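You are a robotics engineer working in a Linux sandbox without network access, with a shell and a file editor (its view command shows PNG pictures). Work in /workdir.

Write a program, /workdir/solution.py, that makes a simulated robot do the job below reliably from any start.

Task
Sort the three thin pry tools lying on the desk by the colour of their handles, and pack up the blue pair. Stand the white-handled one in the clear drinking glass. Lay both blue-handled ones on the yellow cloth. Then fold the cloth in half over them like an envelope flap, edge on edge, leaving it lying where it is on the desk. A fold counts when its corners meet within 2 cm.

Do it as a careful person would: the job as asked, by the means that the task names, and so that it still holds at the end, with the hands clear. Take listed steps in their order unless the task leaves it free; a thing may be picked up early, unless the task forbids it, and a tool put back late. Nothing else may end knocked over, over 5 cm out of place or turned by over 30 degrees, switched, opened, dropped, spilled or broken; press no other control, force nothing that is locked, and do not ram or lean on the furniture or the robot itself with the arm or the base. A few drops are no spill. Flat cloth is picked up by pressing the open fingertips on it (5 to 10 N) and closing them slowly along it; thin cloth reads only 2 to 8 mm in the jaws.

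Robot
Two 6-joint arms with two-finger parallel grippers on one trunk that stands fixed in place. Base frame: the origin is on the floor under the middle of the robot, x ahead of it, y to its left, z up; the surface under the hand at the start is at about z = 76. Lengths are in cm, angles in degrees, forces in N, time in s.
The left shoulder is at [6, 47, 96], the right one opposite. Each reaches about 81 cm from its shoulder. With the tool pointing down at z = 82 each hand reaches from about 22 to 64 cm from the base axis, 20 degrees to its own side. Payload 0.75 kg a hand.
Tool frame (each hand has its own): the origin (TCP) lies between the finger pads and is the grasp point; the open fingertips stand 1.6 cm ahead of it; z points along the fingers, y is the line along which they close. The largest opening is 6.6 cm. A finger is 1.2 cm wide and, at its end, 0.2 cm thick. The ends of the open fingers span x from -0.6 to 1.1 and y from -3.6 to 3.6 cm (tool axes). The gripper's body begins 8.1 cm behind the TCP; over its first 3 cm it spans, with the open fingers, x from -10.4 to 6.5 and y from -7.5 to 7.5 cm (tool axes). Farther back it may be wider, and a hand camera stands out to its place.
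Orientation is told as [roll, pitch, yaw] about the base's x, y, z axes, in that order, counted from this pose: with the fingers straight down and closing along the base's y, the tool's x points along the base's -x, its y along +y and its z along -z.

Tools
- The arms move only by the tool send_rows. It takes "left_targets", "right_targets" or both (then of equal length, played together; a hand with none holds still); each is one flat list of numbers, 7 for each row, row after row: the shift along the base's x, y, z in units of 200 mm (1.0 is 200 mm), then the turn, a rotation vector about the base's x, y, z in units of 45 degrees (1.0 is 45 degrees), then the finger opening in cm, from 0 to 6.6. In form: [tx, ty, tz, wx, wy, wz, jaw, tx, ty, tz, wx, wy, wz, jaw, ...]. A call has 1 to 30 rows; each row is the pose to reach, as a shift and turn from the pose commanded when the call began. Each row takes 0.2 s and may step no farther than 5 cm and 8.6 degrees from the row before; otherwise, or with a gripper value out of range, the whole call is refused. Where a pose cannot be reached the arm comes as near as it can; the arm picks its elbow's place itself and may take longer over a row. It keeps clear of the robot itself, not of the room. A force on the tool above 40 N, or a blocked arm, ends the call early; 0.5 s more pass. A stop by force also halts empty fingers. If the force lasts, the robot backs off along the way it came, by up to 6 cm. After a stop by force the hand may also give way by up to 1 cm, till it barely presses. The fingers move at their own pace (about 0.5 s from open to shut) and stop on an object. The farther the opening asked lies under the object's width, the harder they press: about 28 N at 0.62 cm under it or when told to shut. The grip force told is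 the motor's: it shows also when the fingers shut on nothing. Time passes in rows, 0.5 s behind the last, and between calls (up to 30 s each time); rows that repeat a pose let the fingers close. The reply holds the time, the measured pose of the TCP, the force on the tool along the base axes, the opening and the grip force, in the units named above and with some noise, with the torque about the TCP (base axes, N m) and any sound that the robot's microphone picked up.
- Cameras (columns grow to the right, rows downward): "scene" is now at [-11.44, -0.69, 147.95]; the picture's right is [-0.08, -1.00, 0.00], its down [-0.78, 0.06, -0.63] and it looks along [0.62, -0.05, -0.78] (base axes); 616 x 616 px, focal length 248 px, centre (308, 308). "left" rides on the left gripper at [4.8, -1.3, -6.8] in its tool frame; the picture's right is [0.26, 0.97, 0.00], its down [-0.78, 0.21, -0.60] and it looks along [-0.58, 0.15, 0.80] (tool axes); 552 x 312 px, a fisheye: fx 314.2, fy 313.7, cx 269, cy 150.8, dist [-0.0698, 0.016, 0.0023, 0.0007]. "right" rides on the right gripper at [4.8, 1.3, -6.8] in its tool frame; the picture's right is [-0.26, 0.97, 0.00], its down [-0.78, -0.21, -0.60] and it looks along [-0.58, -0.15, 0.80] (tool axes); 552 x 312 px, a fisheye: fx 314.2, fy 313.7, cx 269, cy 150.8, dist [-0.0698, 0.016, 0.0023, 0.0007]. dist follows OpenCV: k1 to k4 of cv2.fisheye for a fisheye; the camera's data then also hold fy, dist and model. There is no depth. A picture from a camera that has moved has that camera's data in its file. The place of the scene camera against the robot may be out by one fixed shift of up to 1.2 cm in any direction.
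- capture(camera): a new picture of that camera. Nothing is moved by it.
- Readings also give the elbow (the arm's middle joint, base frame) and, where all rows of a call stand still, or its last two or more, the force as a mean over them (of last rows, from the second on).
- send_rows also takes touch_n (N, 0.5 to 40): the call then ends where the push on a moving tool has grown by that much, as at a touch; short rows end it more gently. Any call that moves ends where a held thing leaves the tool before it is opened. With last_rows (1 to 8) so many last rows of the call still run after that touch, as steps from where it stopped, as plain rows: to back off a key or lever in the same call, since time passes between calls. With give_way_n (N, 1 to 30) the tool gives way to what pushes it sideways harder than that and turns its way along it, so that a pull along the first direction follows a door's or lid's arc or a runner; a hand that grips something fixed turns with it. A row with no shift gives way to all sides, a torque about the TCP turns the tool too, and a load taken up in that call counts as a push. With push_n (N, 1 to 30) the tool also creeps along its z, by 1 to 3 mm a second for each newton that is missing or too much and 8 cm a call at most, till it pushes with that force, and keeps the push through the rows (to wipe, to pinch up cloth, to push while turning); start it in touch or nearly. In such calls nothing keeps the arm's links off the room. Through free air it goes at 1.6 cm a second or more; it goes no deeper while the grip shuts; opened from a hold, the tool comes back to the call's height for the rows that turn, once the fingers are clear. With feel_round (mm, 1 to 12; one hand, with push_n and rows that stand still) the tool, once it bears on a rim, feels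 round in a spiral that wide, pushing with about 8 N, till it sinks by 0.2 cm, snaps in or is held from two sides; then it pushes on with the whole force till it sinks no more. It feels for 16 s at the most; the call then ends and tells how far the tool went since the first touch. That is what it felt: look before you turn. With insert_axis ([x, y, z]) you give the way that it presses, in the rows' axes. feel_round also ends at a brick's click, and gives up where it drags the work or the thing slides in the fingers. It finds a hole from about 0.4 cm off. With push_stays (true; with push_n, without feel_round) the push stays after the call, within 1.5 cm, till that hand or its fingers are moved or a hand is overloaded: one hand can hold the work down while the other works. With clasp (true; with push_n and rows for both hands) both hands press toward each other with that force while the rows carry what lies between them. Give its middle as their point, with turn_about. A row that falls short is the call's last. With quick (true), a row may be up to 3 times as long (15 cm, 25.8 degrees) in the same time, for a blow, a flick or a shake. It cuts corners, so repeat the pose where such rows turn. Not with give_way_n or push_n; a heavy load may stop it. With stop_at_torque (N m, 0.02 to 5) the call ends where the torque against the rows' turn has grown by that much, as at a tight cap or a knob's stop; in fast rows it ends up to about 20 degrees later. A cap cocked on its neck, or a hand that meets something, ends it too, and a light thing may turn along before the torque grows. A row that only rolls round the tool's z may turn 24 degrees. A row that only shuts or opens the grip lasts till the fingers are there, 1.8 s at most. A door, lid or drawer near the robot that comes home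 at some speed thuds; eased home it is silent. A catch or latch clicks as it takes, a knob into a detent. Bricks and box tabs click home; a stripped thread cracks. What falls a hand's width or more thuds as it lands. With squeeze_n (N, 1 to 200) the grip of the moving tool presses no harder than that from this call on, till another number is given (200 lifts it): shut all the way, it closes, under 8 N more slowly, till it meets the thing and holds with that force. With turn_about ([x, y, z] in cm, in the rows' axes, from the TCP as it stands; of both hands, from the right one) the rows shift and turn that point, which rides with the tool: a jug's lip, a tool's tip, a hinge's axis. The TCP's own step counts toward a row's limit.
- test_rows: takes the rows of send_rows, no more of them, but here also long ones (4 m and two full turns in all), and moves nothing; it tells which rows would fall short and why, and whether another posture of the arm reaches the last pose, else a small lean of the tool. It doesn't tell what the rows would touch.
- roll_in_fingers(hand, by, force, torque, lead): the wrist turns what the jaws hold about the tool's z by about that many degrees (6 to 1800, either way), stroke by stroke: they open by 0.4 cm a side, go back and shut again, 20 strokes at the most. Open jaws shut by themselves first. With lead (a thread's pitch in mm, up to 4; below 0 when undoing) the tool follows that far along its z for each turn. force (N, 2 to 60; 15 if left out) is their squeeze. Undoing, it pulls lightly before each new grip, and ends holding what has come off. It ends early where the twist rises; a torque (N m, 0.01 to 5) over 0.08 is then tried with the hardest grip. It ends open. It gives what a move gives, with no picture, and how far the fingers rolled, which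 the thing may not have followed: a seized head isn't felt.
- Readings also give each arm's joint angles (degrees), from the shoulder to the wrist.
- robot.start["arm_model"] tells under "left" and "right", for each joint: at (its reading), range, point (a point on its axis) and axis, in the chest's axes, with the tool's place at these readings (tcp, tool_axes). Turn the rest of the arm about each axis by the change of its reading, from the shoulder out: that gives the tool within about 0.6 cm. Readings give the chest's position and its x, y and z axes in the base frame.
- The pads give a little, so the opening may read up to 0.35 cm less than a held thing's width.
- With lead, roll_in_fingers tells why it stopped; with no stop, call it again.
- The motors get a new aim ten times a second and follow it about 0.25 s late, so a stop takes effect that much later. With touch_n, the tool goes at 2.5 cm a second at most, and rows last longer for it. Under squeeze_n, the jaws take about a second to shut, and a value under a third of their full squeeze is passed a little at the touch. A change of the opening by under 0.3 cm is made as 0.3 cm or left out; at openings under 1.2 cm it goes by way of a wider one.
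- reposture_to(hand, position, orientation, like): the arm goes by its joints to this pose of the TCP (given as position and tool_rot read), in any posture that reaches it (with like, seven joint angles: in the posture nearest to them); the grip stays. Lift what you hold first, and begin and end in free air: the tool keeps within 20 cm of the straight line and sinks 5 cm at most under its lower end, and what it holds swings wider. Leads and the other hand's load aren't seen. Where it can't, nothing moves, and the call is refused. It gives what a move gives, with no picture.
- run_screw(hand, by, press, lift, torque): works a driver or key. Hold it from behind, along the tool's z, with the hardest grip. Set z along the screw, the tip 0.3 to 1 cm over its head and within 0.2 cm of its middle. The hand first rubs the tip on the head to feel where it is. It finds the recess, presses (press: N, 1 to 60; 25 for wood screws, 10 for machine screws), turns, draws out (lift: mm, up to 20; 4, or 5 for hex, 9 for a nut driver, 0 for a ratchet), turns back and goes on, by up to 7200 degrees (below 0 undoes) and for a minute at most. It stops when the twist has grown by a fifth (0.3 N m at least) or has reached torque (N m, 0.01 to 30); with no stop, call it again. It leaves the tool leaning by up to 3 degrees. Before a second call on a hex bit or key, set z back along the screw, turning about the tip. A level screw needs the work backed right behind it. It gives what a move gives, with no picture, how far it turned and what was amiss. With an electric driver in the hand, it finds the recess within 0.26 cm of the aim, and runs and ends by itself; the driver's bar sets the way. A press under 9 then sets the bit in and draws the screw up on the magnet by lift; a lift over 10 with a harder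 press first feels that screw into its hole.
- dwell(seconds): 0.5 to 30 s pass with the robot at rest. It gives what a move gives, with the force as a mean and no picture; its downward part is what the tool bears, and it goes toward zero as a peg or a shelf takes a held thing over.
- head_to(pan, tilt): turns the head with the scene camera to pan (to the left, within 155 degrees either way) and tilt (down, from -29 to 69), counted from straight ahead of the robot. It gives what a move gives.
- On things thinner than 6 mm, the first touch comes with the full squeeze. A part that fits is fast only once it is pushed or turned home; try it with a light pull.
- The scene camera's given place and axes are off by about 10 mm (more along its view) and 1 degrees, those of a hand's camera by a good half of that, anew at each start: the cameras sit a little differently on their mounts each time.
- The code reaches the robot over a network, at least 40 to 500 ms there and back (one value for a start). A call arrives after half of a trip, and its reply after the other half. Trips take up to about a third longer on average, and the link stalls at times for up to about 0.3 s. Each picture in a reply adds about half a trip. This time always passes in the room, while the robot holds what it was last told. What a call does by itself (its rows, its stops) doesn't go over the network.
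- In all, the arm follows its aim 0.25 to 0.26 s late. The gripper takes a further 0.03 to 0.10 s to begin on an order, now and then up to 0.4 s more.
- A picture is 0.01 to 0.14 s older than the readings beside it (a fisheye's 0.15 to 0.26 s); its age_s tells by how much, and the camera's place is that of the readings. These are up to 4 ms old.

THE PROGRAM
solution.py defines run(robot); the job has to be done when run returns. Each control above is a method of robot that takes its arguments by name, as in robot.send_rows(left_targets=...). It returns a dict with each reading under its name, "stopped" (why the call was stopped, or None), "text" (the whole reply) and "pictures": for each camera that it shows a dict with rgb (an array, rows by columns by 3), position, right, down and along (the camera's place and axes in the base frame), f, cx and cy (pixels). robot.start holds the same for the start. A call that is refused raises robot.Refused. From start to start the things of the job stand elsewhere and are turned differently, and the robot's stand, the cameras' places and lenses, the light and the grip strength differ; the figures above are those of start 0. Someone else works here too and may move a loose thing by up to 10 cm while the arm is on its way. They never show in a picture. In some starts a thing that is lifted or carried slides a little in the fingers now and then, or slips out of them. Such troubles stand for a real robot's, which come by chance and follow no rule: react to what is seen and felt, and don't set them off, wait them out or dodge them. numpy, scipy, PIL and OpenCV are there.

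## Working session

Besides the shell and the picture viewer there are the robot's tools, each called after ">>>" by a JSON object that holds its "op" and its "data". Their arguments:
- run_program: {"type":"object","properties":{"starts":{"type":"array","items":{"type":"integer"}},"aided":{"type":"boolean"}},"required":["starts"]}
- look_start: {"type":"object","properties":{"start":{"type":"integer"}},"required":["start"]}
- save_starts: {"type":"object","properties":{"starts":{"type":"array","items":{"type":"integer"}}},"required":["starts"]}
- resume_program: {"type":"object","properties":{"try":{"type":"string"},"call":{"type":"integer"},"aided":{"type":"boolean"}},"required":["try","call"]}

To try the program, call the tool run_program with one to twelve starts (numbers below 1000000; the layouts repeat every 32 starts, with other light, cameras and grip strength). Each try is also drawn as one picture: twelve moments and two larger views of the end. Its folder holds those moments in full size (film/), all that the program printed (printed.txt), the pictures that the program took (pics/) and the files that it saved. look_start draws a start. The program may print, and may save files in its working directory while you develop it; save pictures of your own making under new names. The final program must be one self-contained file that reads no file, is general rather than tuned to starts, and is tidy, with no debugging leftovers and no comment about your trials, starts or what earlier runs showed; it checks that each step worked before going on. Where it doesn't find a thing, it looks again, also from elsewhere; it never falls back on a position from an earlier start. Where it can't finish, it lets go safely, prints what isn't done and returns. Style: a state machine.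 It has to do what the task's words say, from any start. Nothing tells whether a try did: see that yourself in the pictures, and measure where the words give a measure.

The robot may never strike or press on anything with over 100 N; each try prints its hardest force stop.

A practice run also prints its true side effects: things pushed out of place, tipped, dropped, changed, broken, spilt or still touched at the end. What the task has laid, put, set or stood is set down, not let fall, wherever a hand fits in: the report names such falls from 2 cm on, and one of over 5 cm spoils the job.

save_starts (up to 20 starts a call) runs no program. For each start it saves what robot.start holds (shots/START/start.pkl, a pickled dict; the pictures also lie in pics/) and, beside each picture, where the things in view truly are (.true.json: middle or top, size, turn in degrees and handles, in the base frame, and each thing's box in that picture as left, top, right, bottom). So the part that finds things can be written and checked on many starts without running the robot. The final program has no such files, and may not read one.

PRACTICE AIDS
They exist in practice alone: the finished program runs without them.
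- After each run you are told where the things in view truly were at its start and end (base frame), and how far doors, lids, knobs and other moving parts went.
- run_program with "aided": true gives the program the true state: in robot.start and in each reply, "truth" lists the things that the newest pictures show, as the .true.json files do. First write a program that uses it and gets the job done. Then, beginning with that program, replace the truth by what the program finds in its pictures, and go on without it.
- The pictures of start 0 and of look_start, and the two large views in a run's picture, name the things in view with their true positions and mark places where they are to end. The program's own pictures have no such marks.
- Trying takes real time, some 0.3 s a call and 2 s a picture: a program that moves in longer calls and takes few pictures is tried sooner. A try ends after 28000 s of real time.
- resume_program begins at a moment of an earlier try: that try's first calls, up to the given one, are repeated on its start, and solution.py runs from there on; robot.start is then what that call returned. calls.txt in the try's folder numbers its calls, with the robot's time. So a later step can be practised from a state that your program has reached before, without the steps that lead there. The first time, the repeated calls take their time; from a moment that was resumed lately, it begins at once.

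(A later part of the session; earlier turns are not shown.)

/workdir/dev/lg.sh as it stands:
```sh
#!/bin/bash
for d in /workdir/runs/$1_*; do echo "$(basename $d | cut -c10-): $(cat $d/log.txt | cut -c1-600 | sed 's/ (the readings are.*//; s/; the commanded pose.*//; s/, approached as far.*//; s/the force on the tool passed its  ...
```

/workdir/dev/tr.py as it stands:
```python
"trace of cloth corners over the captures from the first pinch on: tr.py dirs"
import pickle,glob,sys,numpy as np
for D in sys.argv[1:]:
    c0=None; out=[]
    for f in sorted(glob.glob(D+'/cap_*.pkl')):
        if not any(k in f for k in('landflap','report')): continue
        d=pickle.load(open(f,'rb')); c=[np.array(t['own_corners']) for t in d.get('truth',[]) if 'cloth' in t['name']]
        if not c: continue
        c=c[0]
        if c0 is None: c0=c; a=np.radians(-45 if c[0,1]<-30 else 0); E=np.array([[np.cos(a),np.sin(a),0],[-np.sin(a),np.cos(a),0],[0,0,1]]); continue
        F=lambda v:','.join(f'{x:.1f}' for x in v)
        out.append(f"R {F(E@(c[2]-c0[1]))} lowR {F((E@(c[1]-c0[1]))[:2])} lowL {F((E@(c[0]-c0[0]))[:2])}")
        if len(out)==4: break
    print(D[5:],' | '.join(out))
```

>>> {"op": "run_program", "data": {"starts": [21,85,11,18,43,50,75,82], "aided": true}}

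```text
start 21: the program ran to its end; ended at 168 s after 137 calls; force stops 0; side effects: none; picture: runs/029_start21/film.png
truly, at the start (base frame, cm): pry tool middle [30.3, 24.0, 76.4], turned -90.0 degrees; beaker top [49.1, 15.3, 77.2], turned -165.0 degrees; pry tool middle [30.3, 19.0, 76.4], turned -90.0 degrees; microfibre cloth middle [40.3, -7.3, 76.3], its own corners [[23.8, 9.7, 76.3], [23.5, -22.7, 76.4], [55.8, -23.5, 76.5], [56.0, 8.7, 76.7]], 100% lying open; pry tool middle [30.3, 14.0, 76.4], turned -90.0 degrees; right desk area top [40.2, -7.2, 76.0], turned -90.0 degrees; coin button middle [67.9, 27.0, 87.5], slid to -0.0 (shut 0.0, open 0.3); rinsing glass middle [49.1, 15.3, 80.6], turned -165.0 degrees; task lamp switch middle [54.6, -26.2, 78.8], slid to 0.0 (shut 0.0, open 0.7); nippers handle middle [60.3, 46.7, 76.7], turned to -0.0 degrees (shut 0.0, open 14.0); joystick middle [66.9, 14.8, 89.3], turned to -0.0 degrees (shut 0.0, open -12.0); blue nippers middle [63.2, 45.8, 76.7], turned -129.0 degrees; circuit board middle [65.9, 39.8, 76.9], turned -38.0 degrees; screen link lead middle [78.6, 31.4, 98.8]; video plug middle [69.1, 42.5, 76.8], turned -38.0 degrees; board power plug middle [70.2, 40.9, 76.7], turned -38.0 degrees
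truly, at the end (base frame, cm): pry tool middle [30.3, 24.0, 76.4], turned -90.0 degrees; beaker top [48.8, 15.4, 77.2], turned -169.0 degrees; pry tool middle [30.3, 19.0, 76.4], turned -90.0 degrees; microfibre cloth middle [31.8, -4.6, 76.6], its own corners [[23.2, 10.8, 76.3], [26.1, -21.4, 76.4], [23.5, -18.9, 76.4], [23.3, 11.9, 76.4]], 52% lying open; pry tool middle [30.3, 14.0, 76.4], turned -90.0 degrees; right desk area top [40.2, -7.2, 76.0], turned -90.0 degrees; rinsing glass middle [48.8, 15.4, 80.6], turned -169.0 degrees; task lamp switch middle [54.6, -26.2, 78.8], slid to 0.0 (shut 0.0, open 0.7); joystick middle [66.9, 14.8, 89.3], turned to -0.0 degrees (shut 0.0, open -12.0); nippers handle middle [60.3, 46.7, 76.7], turned to -0.0 degrees (shut 0.0, open 14.0); blue nippers middle [63.2, 45.8, 76.7], turned -129.0 degrees; circuit board middle [65.9, 39.8, 76.9], turned -38.0 degrees
truly, parts that move: coin button slides from 0 (shut) to 3 (open) mm: -0 at the start, -0 to -0 on the way, -0 at the end; task lamp switch slides from 0 (shut) to 7 (open) mm: 0 at the start, 0 to 0 on the way, 0 at the end; nippers handle turns from 0 (shut) to 14 (open) degrees: -0 at the start, -0 to -0 on the way, -0 at the end; joystick turns from 0 (shut) to -12 (open) degrees: -0 at the start, -0 to -0 on the way, -0 at the end; select button slides from 0 (shut) to 3 (open) mm: -0 at the start, -0 to -0 on the way, -0 at the end; b button slides from 0 (shut) to 3 (open) mm: -0 at the start, -0 to -0 on the way, -0 at the end; a button slides from 0 (shut) to 3 (open) mm: -0 at the start, -0 to -0 on the way, -0 at the end; r button slides from 0 (shut) to 3 (open) mm: -0 at the start, -0 to -0 on the way, -0 at the end

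start 85: the program ran to its end; ended at 171 s after 122 calls; force stops 0; side effects: none; picture: runs/029_start85/film.png
truly, at the start (base frame, cm): pry tool middle [30.3, 24.0, 76.4], turned -90.0 degrees; beaker top [49.1, 15.3, 77.2], turned -165.0 degrees; pry tool middle [30.3, 19.0, 76.4], turned -90.0 degrees; microfibre cloth middle [40.3, -7.3, 76.3], its own corners [[23.8, 9.7, 76.3], [23.5, -22.7, 76.4], [55.8, -23.5, 76.5], [56.0, 8.7, 76.7]], 100% lying open; pry tool middle [30.3, 14.0, 76.4], turned -90.0 degrees; right desk area top [40.2, -7.2, 76.0], turned -90.0 degrees; rinsing glass middle [49.1, 15.3, 80.6], turned -165.0 degrees; task lamp switch middle [54.6, -26.2, 78.8], slid to 0.0 (shut 0.0, open 0.7); joystick middle [66.9, 14.8, 89.3], turned to -0.0 degrees (shut 0.0, open -12.0); coin button middle [67.9, 27.0, 87.5], slid to -0.0 (shut 0.0, open 0.3); start button middle [64.6, 7.4, 81.1], slid to -0.0 (shut 0.0, open 0.3); select button middle [67.5, 2.4, 81.1], slid to -0.0 (shut 0.0, open 0.3); b button middle [72.7, 3.9, 85.8], slid to -0.0 (shut 0.0, open 0.3); arcade control panel middle [72.1, 8.9, 85.3], turned to -0.0 degrees (shut 0.0, open 75.0); a button middle [74.9, 0.8, 86.0], slid to -0.0 (shut 0.0, open 0.3); r button middle [76.2, -2.8, 85.6], slid to -0.0 (shut 0.0, open 0.3)
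truly, at the end (base frame, cm): pry tool middle [30.3, 24.0, 76.4], turned -90.0 degrees; beaker top [48.9, 15.5, 77.2], turned -167.0 degrees; pry tool middle [30.3, 19.0, 76.4], turned -90.0 degrees; microfibre cloth middle [31.5, -5.4, 76.6], its own corners [[22.9, 10.2, 76.3], [25.1, -22.0, 76.4], [23.3, -20.3, 76.6], [23.9, 11.6, 76.5]], 53% lying open; pry tool middle [30.3, 14.0, 76.4], turned -90.0 degrees; right desk area top [40.2, -7.2, 76.0], turned -90.0 degrees; rinsing glass middle [48.9, 15.5, 80.6], turned -167.0 degrees; task lamp switch middle [54.6, -26.2, 78.8], slid to 0.0 (shut 0.0, open 0.7); joystick middle [66.9, 14.8, 89.3], turned to -0.0 degrees (shut 0.0, open -12.0); wall lamp button middle [63.0, -61.2, 98.2], slid to -0.0 (shut 0.0, open 0.3); blue nippers middle [63.2, 45.8, 76.7], turned -129.0 degrees; circuit board middle [65.9, 39.8, 76.9], turned -38.0 degrees
truly, parts that move: task lamp switch slides from 0 (shut) to 7 (open) mm: 0 at the start, 0 to 0 on the way, 0 at the end; joystick turns from 0 (shut) to -12 (open) degrees: -0 at the start, -0 to -0 on the way, -0 at the end; coin button slides from 0 (shut) to 3 (open) mm: -0 at the start, -0 to -0 on the way, -0 at the end; start button slides from 0 (shut) to 3 (open) mm: -0 at the start, -0 to -0 on the way, -0 at the end; select button slides from 0 (shut) to 3 (open) mm: -0 at the start, -0 to -0 on the way, -0 at the end; b button slides from 0 (shut) to 3 (open) mm: -0 at the start, -0 to -0 on the way, -0 at the end; arcade control panel turns from 0 (shut) to 75 (open) degrees: -0 at the start, -0 to -0 on the way, -0 at the end; a button slides from 0 (shut) to 3 (open) mm: -0 at the start, -0 to -0 on the way, -0 at the end

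start 11: the program ran to its end; ended at 235 s after 208 calls; force stops 1, the hardest at 40 N; side effects: none; picture: runs/029_start11/film.png
truly, at the start (base frame, cm): pry tool middle [59.6, -32.7, 76.4], turned -135.0 degrees; beaker top [64.8, -51.4, 77.2], turned 140.0 degrees; pry tool middle [56.0, -36.2, 76.4], turned -135.0 degrees; microfibre cloth middle [44.5, -61.9, 76.3], its own corners [[44.8, -38.3, 76.3], [21.8, -61.0, 76.4], [44.1, -84.4, 76.5], [67.0, -61.7, 76.7]], 100% lying open; pry tool middle [52.5, -39.8, 76.4], turned -135.0 degrees; right desk area top [44.5, -61.8, 76.0], turned -135.0 degrees; rinsing glass middle [64.8, -51.4, 80.6], turned 140.0 degrees
truly, at the end (base frame, cm): pry tool middle [59.6, -32.7, 76.4], turned -135.0 degrees; beaker top [64.8, -51.4, 77.2], turned 140.0 degrees; pry tool middle [56.0, -36.2, 76.4], turned -135.0 degrees; microfibre cloth middle [38.2, -56.5, 76.6], its own corners [[46.3, -39.2, 76.3], [20.6, -59.0, 76.4], [21.4, -60.8, 77.0], [46.2, -40.9, 76.9]], 53% lying open; pry tool middle [52.5, -39.8, 76.4], turned -135.0 degrees; right desk area top [44.5, -61.8, 76.0], turned -135.0 degrees
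truly, parts that move: task lamp switch slides from 0 (shut) to 7 (open) mm: 0 at the start, 0 to 0 on the way, 0 at the end; start button slides from 0 (shut) to 3 (open) mm: -0 at the start, -0 to -0 on the way, -0 at the end; b button slides from 0 (shut) to 3 (open) mm: -0 at the start, -0 to -0 on the way, -0 at the end; joystick turns from 0 (shut) to -12 (open) degrees: -0 at the start, -0 to -0 on the way, -0 at the end; arcade control panel turns from 0 (shut) to 75 (open) degrees: -0 at the start, -0 to -0 on the way, -0 at the end; y button slides from 0 (shut) to 3 (open) mm: -0 at the start, -0 to -0 on the way, -0 at the end; select button slides from 0 (shut) to 3 (open) mm: -0 at the start, -0 to -0 on the way, -0 at the end; a button slides from 0 (shut) to 3 (open) mm: -0 at the start, -0 to -0 on the way, -0 at the end

start 18: the program ran to its end; ended at 94 s after 78 calls; force stops 0; side effects: none; picture: runs/029_start18/film.png
truly, at the start (base frame, cm): pry tool middle [59.6, -32.7, 76.4], turned -135.0 degrees; beaker top [64.9, -49.8, 77.2], turned 30.0 degrees; pry tool middle [56.0, -36.2, 76.4], turned -135.0 degrees; microfibre cloth middle [44.5, -61.9, 76.3], its own corners [[44.8, -38.2, 76.3], [21.8, -61.0, 76.4], [44.1, -84.4, 76.5], [67.0, -61.7, 76.7]], 100% lying open; pry tool middle [52.5, -39.8, 76.4], turned -135.0 degrees; right desk area top [44.6, -61.8, 76.0], turned -135.0 degrees; rinsing glass middle [64.9, -49.8, 80.6], turned 30.0 degrees
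truly, at the end (base frame, cm): pry tool middle [59.6, -32.7, 76.4], turned -135.0 degrees; beaker top [64.9, -49.8, 77.2], turned 30.0 degrees; pry tool middle [56.0, -36.2, 76.4], turned -135.0 degrees; microfibre cloth middle [39.4, -58.6, 76.8], its own corners [[44.5, -39.4, 76.3], [21.2, -61.8, 76.4], [22.9, -61.8, 78.0], [54.2, -59.6, 76.4]], 55% lying open; pry tool middle [52.5, -39.8, 76.4], turned -135.0 degrees; right desk area top [44.6, -61.8, 76.0], turned -135.0 degrees
truly, parts that move: task lamp switch slides from 0 (shut) to 7 (open) mm: 0 at the start, 0 to 0 on the way, 0 at the end; start button slides from 0 (shut) to 3 (open) mm: -0 at the start, -0 to -0 on the way, -0 at the end; select button slides from 0 (shut) to 3 (open) mm: -0 at the start, -0 to -0 on the way, -0 at the end; joystick turns from 0 (shut) to -12 (open) degrees: -0 at the start, -0 to -0 on the way, -0 at the end; b button slides from 0 (shut) to 3 (open) mm: -0 at the start, -0 to -0 on the way, -0 at the end; arcade control panel turns from 0 (shut) to 75 (open) degrees: -0 at the start, -0 to -0 on the way, -0 at the end; y button slides from 0 (shut) to 3 (open) mm: -0 at the start, -0 to -0 on the way, -0 at the end; x button slides from 0 (shut) to 3 (open) mm: -0 at the start, -0 to -0 on the way, -0 at the end

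start 43: the program ran to its end; ended at 222 s after 168 calls; force stops 0; side effects: none; picture: runs/029_start43/film.png
truly, at the start (base frame, cm): pry tool middle [59.6, -32.7, 76.4], turned -135.0 degrees; beaker top [64.8, -51.4, 77.2], turned 140.0 degrees; pry tool middle [56.0, -36.2, 76.4], turned -135.0 degrees; microfibre cloth middle [44.5, -61.9, 76.3], its own corners [[44.8, -38.3, 76.3], [21.8, -61.0, 76.4], [44.1, -84.4, 76.5], [67.0, -61.7, 76.7]], 100% lying open; pry tool middle [52.5, -39.8, 76.4], turned -135.0 degrees; right desk area top [44.5, -61.8, 76.0], turned -135.0 degrees
truly, at the end (base frame, cm): pry tool middle [59.6, -32.7, 76.4], turned -135.0 degrees; beaker top [64.8, -51.4, 77.2], turned 140.0 degrees; pry tool middle [56.0, -36.2, 76.4], turned -135.0 degrees; microfibre cloth middle [37.8, -55.6, 76.6], its own corners [[44.2, -37.7, 76.3], [20.6, -59.9, 76.4], [21.6, -61.3, 77.3], [43.7, -39.3, 77.2]], 53% lying open; pry tool middle [52.5, -39.8, 76.4], turned -135.0 degrees; right desk area top [44.5, -61.8, 76.0], turned -135.0 degrees
truly, parts that move: start button slides from 0 (shut) to 3 (open) mm: -0 at the start, -0 to -0 on the way, -0 at the end; select button slides from 0 (shut) to 3 (open) mm: -0 at the start, -0 to -0 on the way, -0 at the end; b button slides from 0 (shut) to 3 (open) mm: -0 at the start, -0 to -0 on the way, -0 at the end; joystick turns from 0 (shut) to -12 (open) degrees: -0 at the start, -0 to -0 on the way, -0 at the end; a button slides from 0 (shut) to 3 (open) mm: -0 at the start, -0 to -0 on the way, -0 at the end; arcade control panel turns from 0 (shut) to 75 (open) degrees: -0 at the start, -0 to -0 on the way, -0 at the end; r button slides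 from 0 (shut) to 3 (open) mm: -0 at the start, -0 to -0 on the way, -0 at the end; y button slides from 0 (shut) to 3 (open) mm: -0 at the start, -0 to -0 on the way, -0 at the end

start 50: the program ran to its end; ended at 103 s after 80 calls; force stops 0; side effects: none; picture: runs/029_start50/film.png
truly, at the start (base frame, cm): pry tool middle [59.6, -32.7, 76.4], turned -135.0 degrees; beaker top [64.9, -49.8, 77.2], turned 30.0 degrees; pry tool middle [56.0, -36.2, 76.4], turned -135.0 degrees; microfibre cloth middle [44.5, -61.9, 76.3], its own corners [[44.8, -38.3, 76.3], [21.8, -61.0, 76.4], [44.1, -84.4, 76.5], [67.0, -61.7, 76.7]], 100% lying open; pry tool middle [52.5, -39.8, 76.4], turned -135.0 degrees; right desk area top [44.5, -61.8, 76.0], turned -135.0 degrees; rinsing glass middle [64.9, -49.8, 80.6], turned 30.0 degrees
truly, at the end (base frame, cm): pry tool middle [59.6, -32.7, 76.4], turned -135.0 degrees; beaker top [64.9, -49.8, 77.2], turned 30.0 degrees; pry tool middle [56.0, -36.2, 76.4], turned -135.0 degrees; microfibre cloth middle [38.4, -59.0, 76.7], its own corners [[44.3, -39.7, 76.3], [20.2, -61.3, 76.4], [21.7, -62.0, 78.5], [53.3, -62.1, 76.3]], 56% lying open; pry tool middle [52.5, -39.8, 76.4], turned -135.0 degrees; right desk area top [44.5, -61.8, 76.0], turned -135.0 degrees
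truly, parts that move: start button slides from 0 (shut) to 3 (open) mm: -0 at the start, -0 to -0 on the way, -0 at the end; joystick turns from 0 (shut) to -12 (open) degrees: -0 at the start, -0 to -0 on the way, -0 at the end; r button slides from 0 (shut) to 3 (open) mm: -0 at the start, -0 to -0 on the way, -0 at the end; arcade control panel turns from 0 (shut) to 75 (open) degrees: -0 at the start, -0 to -0 on the way, -0 at the end; select button slides from 0 (shut) to 3 (open) mm: -0 at the start, -0 to -0 on the way, -0 at the end; b button slides from 0 (shut) to 3 (open) mm: -0 at the start, -0 to -0 on the way, -0 at the end; a button slides from 0 (shut) to 3 (open) mm: -0 at the start, -0 to -0 on the way, -0 at the end; y button slides from 0 (shut) to 3 (open) mm: -0 at the start, -0 to -0 on the way, -0 at the end

start 75: the program ran to its end; ended at 128 s after 97 calls; force stops 0; side effects: none; picture: runs/029_start75/film.png
truly, at the start (base frame, cm): pry tool middle [59.6, -32.7, 76.4], turned -135.0 degrees; beaker top [64.8, -51.4, 77.2], turned 140.0 degrees; pry tool middle [56.0, -36.2, 76.4], turned -135.0 degrees; microfibre cloth middle [44.5, -61.9, 76.3], its own corners [[44.8, -38.3, 76.3], [21.8, -61.0, 76.4], [44.1, -84.4, 76.5], [67.0, -61.7, 76.7]], 100% lying open; pry tool middle [52.5, -39.8, 76.4], turned -135.0 degrees; right desk area top [44.5, -61.8, 76.0], turned -135.0 degrees
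truly, at the end (base frame, cm): pry tool middle [59.6, -32.7, 76.4], turned -135.0 degrees; beaker top [64.8, -51.4, 77.2], turned 140.0 degrees; pry tool middle [56.0, -36.2, 76.4], turned -135.0 degrees; microfibre cloth middle [38.8, -58.8, 76.7], its own corners [[46.0, -39.6, 76.3], [20.7, -59.7, 76.4], [21.8, -62.0, 77.5], [53.0, -62.4, 76.3]], 57% lying open; pry tool middle [52.5, -39.8, 76.4], turned -135.0 degrees; right desk area top [44.5, -61.8, 76.0], turned -135.0 degrees
truly, parts that move: start button slides from 0 (shut) to 3 (open) mm: -0 at the start, -0 to -0 on the way, -0 at the end; joystick turns from 0 (shut) to -12 (open) degrees: -0 at the start, -0 to -0 on the way, -0 at the end; b button slides from 0 (shut) to 3 (open) mm: -0 at the start, -0 to -0 on the way, -0 at the end; arcade control panel turns from 0 (shut) to 75 (open) degrees: -0 at the start, -0 to -0 on the way, -0 at the end; a button slides from 0 (shut) to 3 (open) mm: -0 at the start, -0 to -0 on the way, -0 at the end; y button slides from 0 (shut) to 3 (open) mm: -0 at the start, -0 to -0 on the way, -0 at the end; x button slides from 0 (shut) to 3 (open) mm: -0 at the start, -0 to -0 on the way, -0 at the end; l button slides from 0 (shut) to 3 (open) mm: -0 at the start, -0 to -0 on the way, -0 at the end

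start 82: the program ran to its end; ended at 235 s after 167 calls; force stops 0; side effects: none; picture: runs/029_start82/film.png
truly, at the start (base frame, cm): pry tool middle [59.6, -32.7, 76.4], turned -135.0 degrees; beaker top [64.9, -49.8, 77.2], turned 30.0 degrees; pry tool middle [56.0, -36.2, 76.4], turned -135.0 degrees; microfibre cloth middle [44.5, -61.9, 76.3], its own corners [[44.8, -38.3, 76.3], [21.8, -61.0, 76.4], [44.1, -84.4, 76.5], [67.0, -61.7, 76.7]], 100% lying open; pry tool middle [52.5, -39.8, 76.4], turned -135.0 degrees; right desk area top [44.5, -61.8, 76.0], turned -135.0 degrees; rinsing glass middle [64.9, -49.8, 80.6], turned 30.0 degrees
truly, at the end (base frame, cm): pry tool middle [59.6, -32.7, 76.4], turned -135.0 degrees; beaker top [64.9, -49.8, 77.2], turned 30.0 degrees; pry tool middle [56.0, -36.2, 76.4], turned -135.0 degrees; microfibre cloth middle [36.6, -55.5, 77.1], its own corners [[44.5, -38.7, 76.3], [19.3, -59.0, 75.7], [22.3, -58.7, 77.2], [47.7, -43.1, 77.2]], 46% lying open; pry tool middle [52.5, -39.8, 76.4], turned -135.0 degrees; right desk area top [44.5, -61.8, 76.0], turned -135.0 degrees; rinsing glass middle [64.9, -49.8, 80.6], turned 30.0 degrees
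truly, parts that move: task lamp switch slides from 0 (shut) to 7 (open) mm: 0 at the start, 0 to 0 on the way, 0 at the end; start button slides from 0 (shut) to 3 (open) mm: -0 at the start, -0 to -0 on the way, -0 at the end; joystick turns from 0 (shut) to -12 (open) degrees: -0 at the start, -0 to -0 on the way, -0 at the end; arcade control panel turns from 0 (shut) to 75 (open) degrees: -0 at the start, -0 to -0 on the way, -0 at the end; select button slides from 0 (shut) to 3 (open) mm: -0 at the start, -0 to -0 on the way, -0 at the end; b button slides from 0 (shut) to 3 (open) mm: -0 at the start, -0 to -0 on the way, -0 at the end; a button slides from 0 (shut) to 3 (open) mm: -0 at the start, -0 to -0 on the way, -0 at the end; r button slides from 0 (shut) to 3 (open) mm: -0 at the start, -0 to -0 on the way, -0 at the end
```

```bash
cd /workdir; bash dev/lg.sh 029; python3 dev/tr.py runs/029_start{11,18,43,50,75,82}
```

```text
21: 0 z 77.3 76.5 g0.26/-18 g0.35/44 held [3.5 -0.3 2.9] [1.8 0.5 1.9] release_flap: right hand out of reach Done. 
43: 0 z 76.7 76.5 g0.63/-1 held [22.3 -11.7 0.2] [4.2 -0.2 2.] LAID [22.3 -11.7 0.2] [2.9 -1.4 2.5] 25.2 4.1 drag [0.9 0.4] [-2.4 0.5] z 77.1 79.1 g0.5/44 NOLOWNOLOWheld [1.9 -2.4 2.7] [1.7 -0.3 0.9] LAID [0.8 -1.5 0.9] [1.7 -0.3 0.9] 1.9 1.9 drag [-1.3 0.3] [-2.1 0.3] Done. 
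82: 1 z 76.7 76.7 g0.42/-3 held [17. -5.5 0.4] [3.8 1.7 3.6] LAID [17. -5.5 0.4] [1.8 1.7 2.5] 17.9 3.5 drag [1.1 -0.2] [-4.7 -0.] z 77.3 77.0 g0.61/42 held [5.7 -0.3 0.9] [1.8 2.4 1.5] LAID [5.4 -0.6 0.9] [1.8 2.4 1.5] 5.5 3.4 drag [-0.5 0.3] [-4.5 0.3] Done. 
85: 1 z 77.5 76.7 g0.22/-22 g0.47/44 held [3.1 -0.8 3.1] [1.7 0.4 2.2] release_flap: right hand out of reach Done. 
50: 2 peak1=9.5 lift1=0.3 bow1=0.5 z 76.7 76.8 g0.46/-2 held [22.5 -8.7 0.] [3.5 1.6 2.5] LAID [22.5 -8.7 0.] [1.5 0.6 2.1] 24.1 2.7 drag [0.2 -0.4] [-2.5 -0.4] Done. 
75: 3 z 76.7 77.2 g0.44/1 held [20.8 -11.7 0.] [2.8 0.2 2.7] LAID [20.8 -11.6 0.] [2.4 -0.9 1.1] 23.9 2.8 drag [1.4 0.3] [-2.4 0.6] Done. 
11: 4 pinch_corners: the fingers missed the cloth z 76.7 77.2 g0.4/-1 land_flap: a corner slipped out of the fingers z 77.1 79.0 g0.25/44 held [2.4 -2.7 2.8] [1.8 -0.7 0.6] LAID [1.1 -1.3 0.6] [1.8 -0.7 0.6] 1.8 2.1 drag [1.3 0.9] [-3.1 1.] Done. 
18: 5 peak1=9.5 lift1=0.3 bow1=0.5 z 76.7 76.7 g0.48/0 NOLOWheld [21.1 -7.4 0.1] [2.5 1.7 2.] LAID [21.1 -7.4 0.1] [1.2 1.2 1.6] 22.4 2.3 drag [0.1 -0.2] [-1.2 -0.1] Done. 
029_start11 R 8.9,1.0,9.8 lowR -2.7,0.8 lowL 1.9,0.5 | R 2.8,-0.4,6.4 lowR -2.8,0.8 lowL 1.9,0.5 | R 0.4,0.1,3.6 lowR -2.8,0.8 lowL 1.9,0.5 | R 0.7,-0.8,2.6 lowR -3.1,1.0 lowL 2.1,0.5
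029_start18 R 7.3,4.0,7.8 lowR -0.1,0.1 lowL 0.1,0.0 | R 4.6,3.3,5.3 lowR -0.1,0.1 lowL 0.1,0.0 | R 2.3,2.3,2.6 lowR -0.4,0.1 lowL 0.1,0.0 | R 1.3,1.6,2.0 lowR -1.2,-0.1 lowL 0.1,-0.2
029_start43 R 8.8,1.3,8.2 lowR -0.3,0.0 lowL 0.4,0.1 | R 5.6,0.1,5.7 lowR -0.4,0.1 lowL 0.4,0.1 | R 3.0,-0.2,2.7 lowR -0.9,0.1 lowL 0.5,0.1 | R 1.8,0.4,2.0 lowR -2.4,0.6 lowL 0.9,0.4
029_start50 R 6.0,3.2,8.0 lowR -0.1,-0.0 lowL 0.1,-0.0 | R 4.4,3.0,5.3 lowR -0.1,-0.0 lowL 0.1,-0.0 | R 2.2,1.6,2.7 lowR -0.8,-0.1 lowL 0.1,-0.0 | R 1.1,1.1,2.5 lowR -2.5,-0.4 lowL 0.1,-0.4
029_start75 R 9.8,1.3,8.9 lowR -1.8,0.5 lowL 1.3,0.3 | R 3.7,-0.0,6.5 lowR -1.8,0.4 lowL 1.3,0.3 | R 1.3,0.4,3.4 lowR -2.2,0.5 lowL 1.3,0.4 | R 0.4,0.8,2.7 lowR -2.4,0.6 lowL 1.4,0.3
029_start82 R 5.9,1.5,8.8 lowR -2.1,0.4 lowL 1.3,0.3 | R 2.8,3.0,6.0 lowR -2.2,0.4 lowL 1.3,0.3 | R 0.5,2.1,3.1 lowR -3.0,0.4 lowL 1.3,0.1 | R -0.8,1.7,2.5 lowR -4.7,0.2 lowL 1.1,-0.3
```

```bash
cd /workdir && ls dev && wc -l dev/*.py && cat dev/m.py
```

```text
a.png
cam.py
caps.py
d.py
e1.py
e10.py
e11.py
e12.py
e13.py
e14.py
e15.py
e2.py
e3.py
e4.py
e5.py
e6.py
e7.py
e8.py
e9.py
f0.py
f1.py
f2.py
g1.py
g2.py
h.py
lg.sh
lib0.py
lib1.py
m.py
m0.png
m1.png
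m2.png
mk.sh
mk2.sh
mont.py
mont2.py
p.py
quiet.py
summ.py
t.py
t1.py
t2.py
t3.py
t4.py
t5.py
t6.py
t7.py
t8.py
t9.py
tick
tr.py
v0.py
v1.py
v2.py
    24 dev/cam.py
    13 dev/caps.py
    57 dev/d.py
    29 dev/e1.py
    35 dev/e10.py
    28 dev/e11.py
    28 dev/e12.py
    29 dev/e13.py
    14 dev/e14.py
    13 dev/e15.py
    17 dev/e2.py
    17 dev/e3.py
    28 dev/e4.py
    21 dev/e5.py
     7 dev/e6.py
    29 dev/e7.py
    33 dev/e8.py
    33 dev/e9.py
    43 dev/f0.py
     3 dev/f1.py
    25 dev/f2.py
   103 dev/g1.py
    91 dev/g2.py
    31 dev/h.py
    49 dev/lib0.py
   107 dev/lib1.py
   255 dev/m.py
    14 dev/mont.py
    15 dev/mont2.py
     3 dev/p.py
     9 dev/quiet.py
    21 dev/summ.py
   514 dev/t.py
    18 dev/t1.py
    44 dev/t2.py
    12 dev/t3.py
     8 dev/t4.py
    10 dev/t5.py
    12 dev/t6.py
     9 dev/t7.py
     8 dev/t8.py
    11 dev/t9.py
    14 dev/tr.py
    87 dev/v0.py
   173 dev/v1.py
    58 dev/v2.py
  2202 total
import cv2
import numpy as np
from scipy import ndimage, optimize
from scipy.spatial.transform import Rotation


# ---------------------------------------------------------------- geometry

DOWN = np.diag([-1.0, 1.0, -1.0])       # tool axes with the fingers straight down
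FINGERTIP = np.array([0.0, 0.0, 1.6])   # between the fingertips, in the tool frame
HAND_LENGTH = 21.6                      # from the wrist to the fingertips
REACH = 58.0                            # from the shoulder to the wrist, arm not stretched
OPEN = 6.6

# A pose is one vector: fingertips x, y, z; yaw; lean of the fingers toward x and y; jaw.
XY, XYZ, Z, YAW, LEAN, JAW = slice(0, 2), slice(0, 3), 2, 3, slice(4, 6), 6


def heading(degrees):
    return np.array([np.cos(np.radians(degrees)), np.sin(np.radians(degrees))])


def bearing(vector):
    return np.degrees(np.arctan2(vector[1], vector[0]))


def wrap(degrees):
    return (degrees + 180.0) % 360.0 - 180.0


def length(vector):
    return float(np.linalg.norm(vector))


def pose(xy, z, yaw, lean=(0.0, 0.0), jaw=OPEN):
    return np.array([xy[0], xy[1], z, yaw, lean[0], lean[1], jaw], float)


def changed(q, xy=None, z=None, yaw=None, lean=None, jaw=None):
    q = q.copy()
    for part, value in ((XY, xy), (Z, z), (YAW, yaw), (LEAN, lean), (JAW, jaw)):
        if value is not None:
            q[part] = value
    return q


def leaning(lean):
    return Rotation.from_rotvec([lean[1], -lean[0], 0.0], degrees=True).as_matrix()


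def axes_of(q):
    return leaning(q[LEAN]) @ Rotation.from_euler("z", q[YAW], degrees=True).as_matrix() @ DOWN


def tcp_of(q):
    return q[XYZ] - axes_of(q) @ FINGERTIP


def turn_between(a, b):
    return Rotation.from_matrix(axes_of(b) @ axes_of(a).T).as_rotvec(degrees=True)


def glide(a, b, step=3.0, turn=7.0):
    """Evenly spaced poses after a, up to b."""
    rows = max(length(tcp_of(b) - tcp_of(a)) / step,
               (abs(b[YAW] - a[YAW]) + length(b[LEAN] - a[LEAN])) / turn, 1.0)
    return list(np.linspace(a, b, int(np.ceil(rows)) + 1)[1:])


# ---------------------------------------------------------------- arms

class Setback(Exception):
    """A step did not work; the job goes on from a new look."""


class Arm:
    def __init__(self, side, start):
        self.side = side
        self.shoulder = (np.array(start["chest position"])
                         + np.array(start["chest axes"]).T @ start["arm_model"][side]["point"][1])
        self.camera_shift = np.zeros(3)
        self.aim = pose((0.0, 0.0), 0.0, 0.0)
        self.read(start)
        self.aim = changed(self.at, jaw=min(self.gap, OPEN))
        self.eye = self.axes.T @ (np.array(start["pictures"][side]["position"]) - self.tcp)

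    def read(self, reply):
        side = self.side
        self.tcp = np.array(reply[side + "_position"], float)
        self.axes = Rotation.from_euler("xyz", reply[side + "_tool_rot"], degrees=True).as_matrix() @ DOWN
        self.gap = reply[side + "_finger_gap"]
        self.force = np.array(reply.get(side + "_mean force", reply[side + "_ft_force"]), float)
        fingers = self.axes[:, 2]
        lean = np.degrees(np.arccos(np.clip(-fingers[2], -1, 1))) * heading(bearing(fingers))
        yaw = bearing((leaning(lean).T @ self.axes @ DOWN)[:, 0])
        tip = self.tcp + self.axes @ FINGERTIP
        self.at = pose(tip, tip[2], self.aim[YAW] + wrap(yaw - self.aim[YAW]), lean, self.aim[JAW])

    @property
    def lag(self):
        return self.at[XYZ] - self.aim[XYZ]

    @property
    def holding(self):
        return self.aim[JAW] == 0.0 and self.gap > 0.12

    def wrist(self, q):
        return q[XYZ] - HAND_LENGTH * axes_of(q)[:, 2]

    def stretch(self, q):
        return length(self.wrist(q) - self.shoulder)

    def drawn_in(self, q):
        """The pose, moved toward the shoulder as far as it takes to be in reach."""
        offset = self.wrist(q) - self.shoulder
        room = np.sqrt(max(REACH ** 2 - offset[Z] ** 2, 0.0))
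        return changed(q, xy=q[XY] - max(length(offset[XY]) - room, 0.0) * heading(bearing(offset)))

    def twist(self, q):
        """How far the pose turns the hand from the middle of the wrist's range."""
        return wrap(q[YAW] - bearing(self.wrist(q) - self.shoulder))

    def unwound(self, q):
        """The same pose with its yaw counted the way the wrist can get there."""
        return changed(q, yaw=bearing(self.wrist(q) - self.shoulder) + self.twist(q))

    def viewpoint(self, point, distance, yaw, off_fingers=27.0, jaw=OPEN):
        """The steepest pose in reach whose camera sees the point so many degrees off the fingers' axis."""
        ray = np.array([-np.sin(np.radians(off_fingers)), -self.eye[1] / 10.0, np.cos(np.radians(off_fingers))])
        for slant in range(16, 52, 3):
            q = pose((0.0, 0.0), 0.0, yaw, (slant - off_fingers) * heading(yaw), jaw)
            q[XYZ] = point - axes_of(q) @ (self.eye - FINGERTIP + distance * ray)
            if self.stretch(q) < REACH - 1.0:
                break
        return self.unwound(q)

    def rows(self, path):
        origin = tcp_of(self.aim)
        return [float(v) for q in path
                for v in (*(tcp_of(q) - origin) / 20.0, *turn_between(self.aim, q) / 45.0, q[JAW])]


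class Rig:
    """Moves the arms and keeps track of what they were last told."""

    def __init__(self, robot):
        self.robot = robot
        self.arms = [Arm(side, robot.start) for side in ("left", "right")]

    def read(self, reply):
        for arm in self.arms:
            arm.read(reply)

    def can_follow(self, arm, path):
        picks = np.unique(np.linspace(0, len(path) - 1, 30).round().astype(int))
        try:
            reply = self.robot.test_rows(**{arm.side + "_targets": arm.rows([path[i] for i in picks])})
        except self.robot.Refused:
            return False
        return "fall short" not in reply["text"]

    def play(self, paths):
        """Plays one list of poses for each arm, all together."""
        count = max(len(path) for path in paths.values())
        paths = {arm: path + path[-1:] * (count - len(path)) for arm, path in paths.items()}
        for first in range(0, count, 30):
            parts = {arm: path[first:first + 30] for arm, path in paths.items()}
            reply = self.robot.send_rows(**{arm.side + "_targets": arm.rows(part) for arm, part in parts.items()})
            for arm, part in parts.items():
                arm.aim = part[-1].copy()
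            self.read(reply)
            trouble = reply["stopped"] or next((key for key in reply if "out of reach" in key), None)
            if trouble:
                for arm in parts:
                    arm.aim = arm.at.copy()
                raise Setback(trouble)

    def move(self, arm, *poses, step=3.0, rest=0):
        path = [arm.aim]
        for q in poses:
            path += glide(path[-1], q, step)
        self.play({arm: path[1:] + path[-1:] * rest})

    def shift(self, arm, by, step=3.0, rest=0):
        q = arm.aim.copy()
        q[XYZ] += by
        self.move(arm, q, step=step, rest=rest)

    def route(self, arm, q, height):
        """Up to the height, across, and down to the pose."""
        q = arm.unwound(q)
        above = [arm.drawn_in(changed(end, z=height)) if end[Z] < height else end for end in (arm.aim, q)]
        path = [arm.aim]
        for stop in (*above, q):
            if length(stop - path[-1]) > 1e-6:
                path += glide(path[-1], stop)
        return path[1:] or [q]

    def travel(self, arm, q, height):
        self.play({arm: self.route(arm, q, height)})

    def steer(self, goals, step=0.6, within=0.2):
        """Brings each arm's fingertips to its point in short moves that make up for the lag as it changes."""
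        lags = {arm: arm.lag for arm in goals}
        moves = max((length(goal - arm.at[XYZ]) for arm, goal in goals.items()), default=0.0) / step + 8
        for _ in range(int(moves)):
            paths = {}
            for arm, goal in goals.items():
                error = goal - arm.at[XYZ]
                if length(error) > within and length(arm.lag - lags[arm]) < 4.5:
                    q = arm.aim.copy()
                    q[XY] += error[XY] * step / max(length(error[XY]), step)
                    q[Z] += np.clip(error[Z], -step, step)
                    paths[arm] = [q]
            if not paths:
                return
            self.play(paths)

    def press(self, arm, spot, force):
        """Lowers the fingertips onto a spot in small steps until they bear on it."""
        top, first_force = arm.at[Z], arm.force[2]
        free_force, free_lag = first_force, arm.lag[Z]
        for _ in range(26):
            high = arm.at[Z] > spot[Z] + 0.9
            sideways = np.clip(spot[XY] - arm.at[XY], -0.2, 0.2) * high
            self.shift(arm, (*sideways, -0.25), rest=2)
            if high or top - arm.at[Z] < 0.25:
                free_force, free_lag = arm.force[2], arm.lag[Z]
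            elif arm.lag[Z] - free_lag < 0.08:
                free_force, free_lag = min(arm.force[2], free_force + 1.0), arm.lag[Z]
            elif arm.force[2] - free_force > force - 1.5:
                return
            if arm.force[2] - first_force > 25.0 or arm.at[Z] < spot[Z] - 1.5:
                break
        raise Setback("no touch at the height of the desk")

    def ease(self, arm):
        """Takes the load off fingertips that bear on something."""
        touch = arm.at[Z]
        self.shift(arm, (0.0, 0.0, 0.4), rest=2)
        for _ in range(12):
            if arm.at[Z] > touch + 0.04:
                return
            self.shift(arm, (0.0, 0.0, 0.25), rest=2)

    def grip(self, arm, jaws):
        """Goes through finger openings without moving the hand."""
        try:
            self.play({arm: [changed(arm.aim, jaw=jaw) for jaw in jaws]})
        except Setback:
            self.play({arm: [changed(arm.aim, jaw=jaws[-1])] * 4})

    def look(self, arm):
        self.play({arm: [arm.aim]})
        return View(self.robot.capture(camera=arm.side)["pictures"][arm.side], arm.axes @ arm.camera_shift)
```

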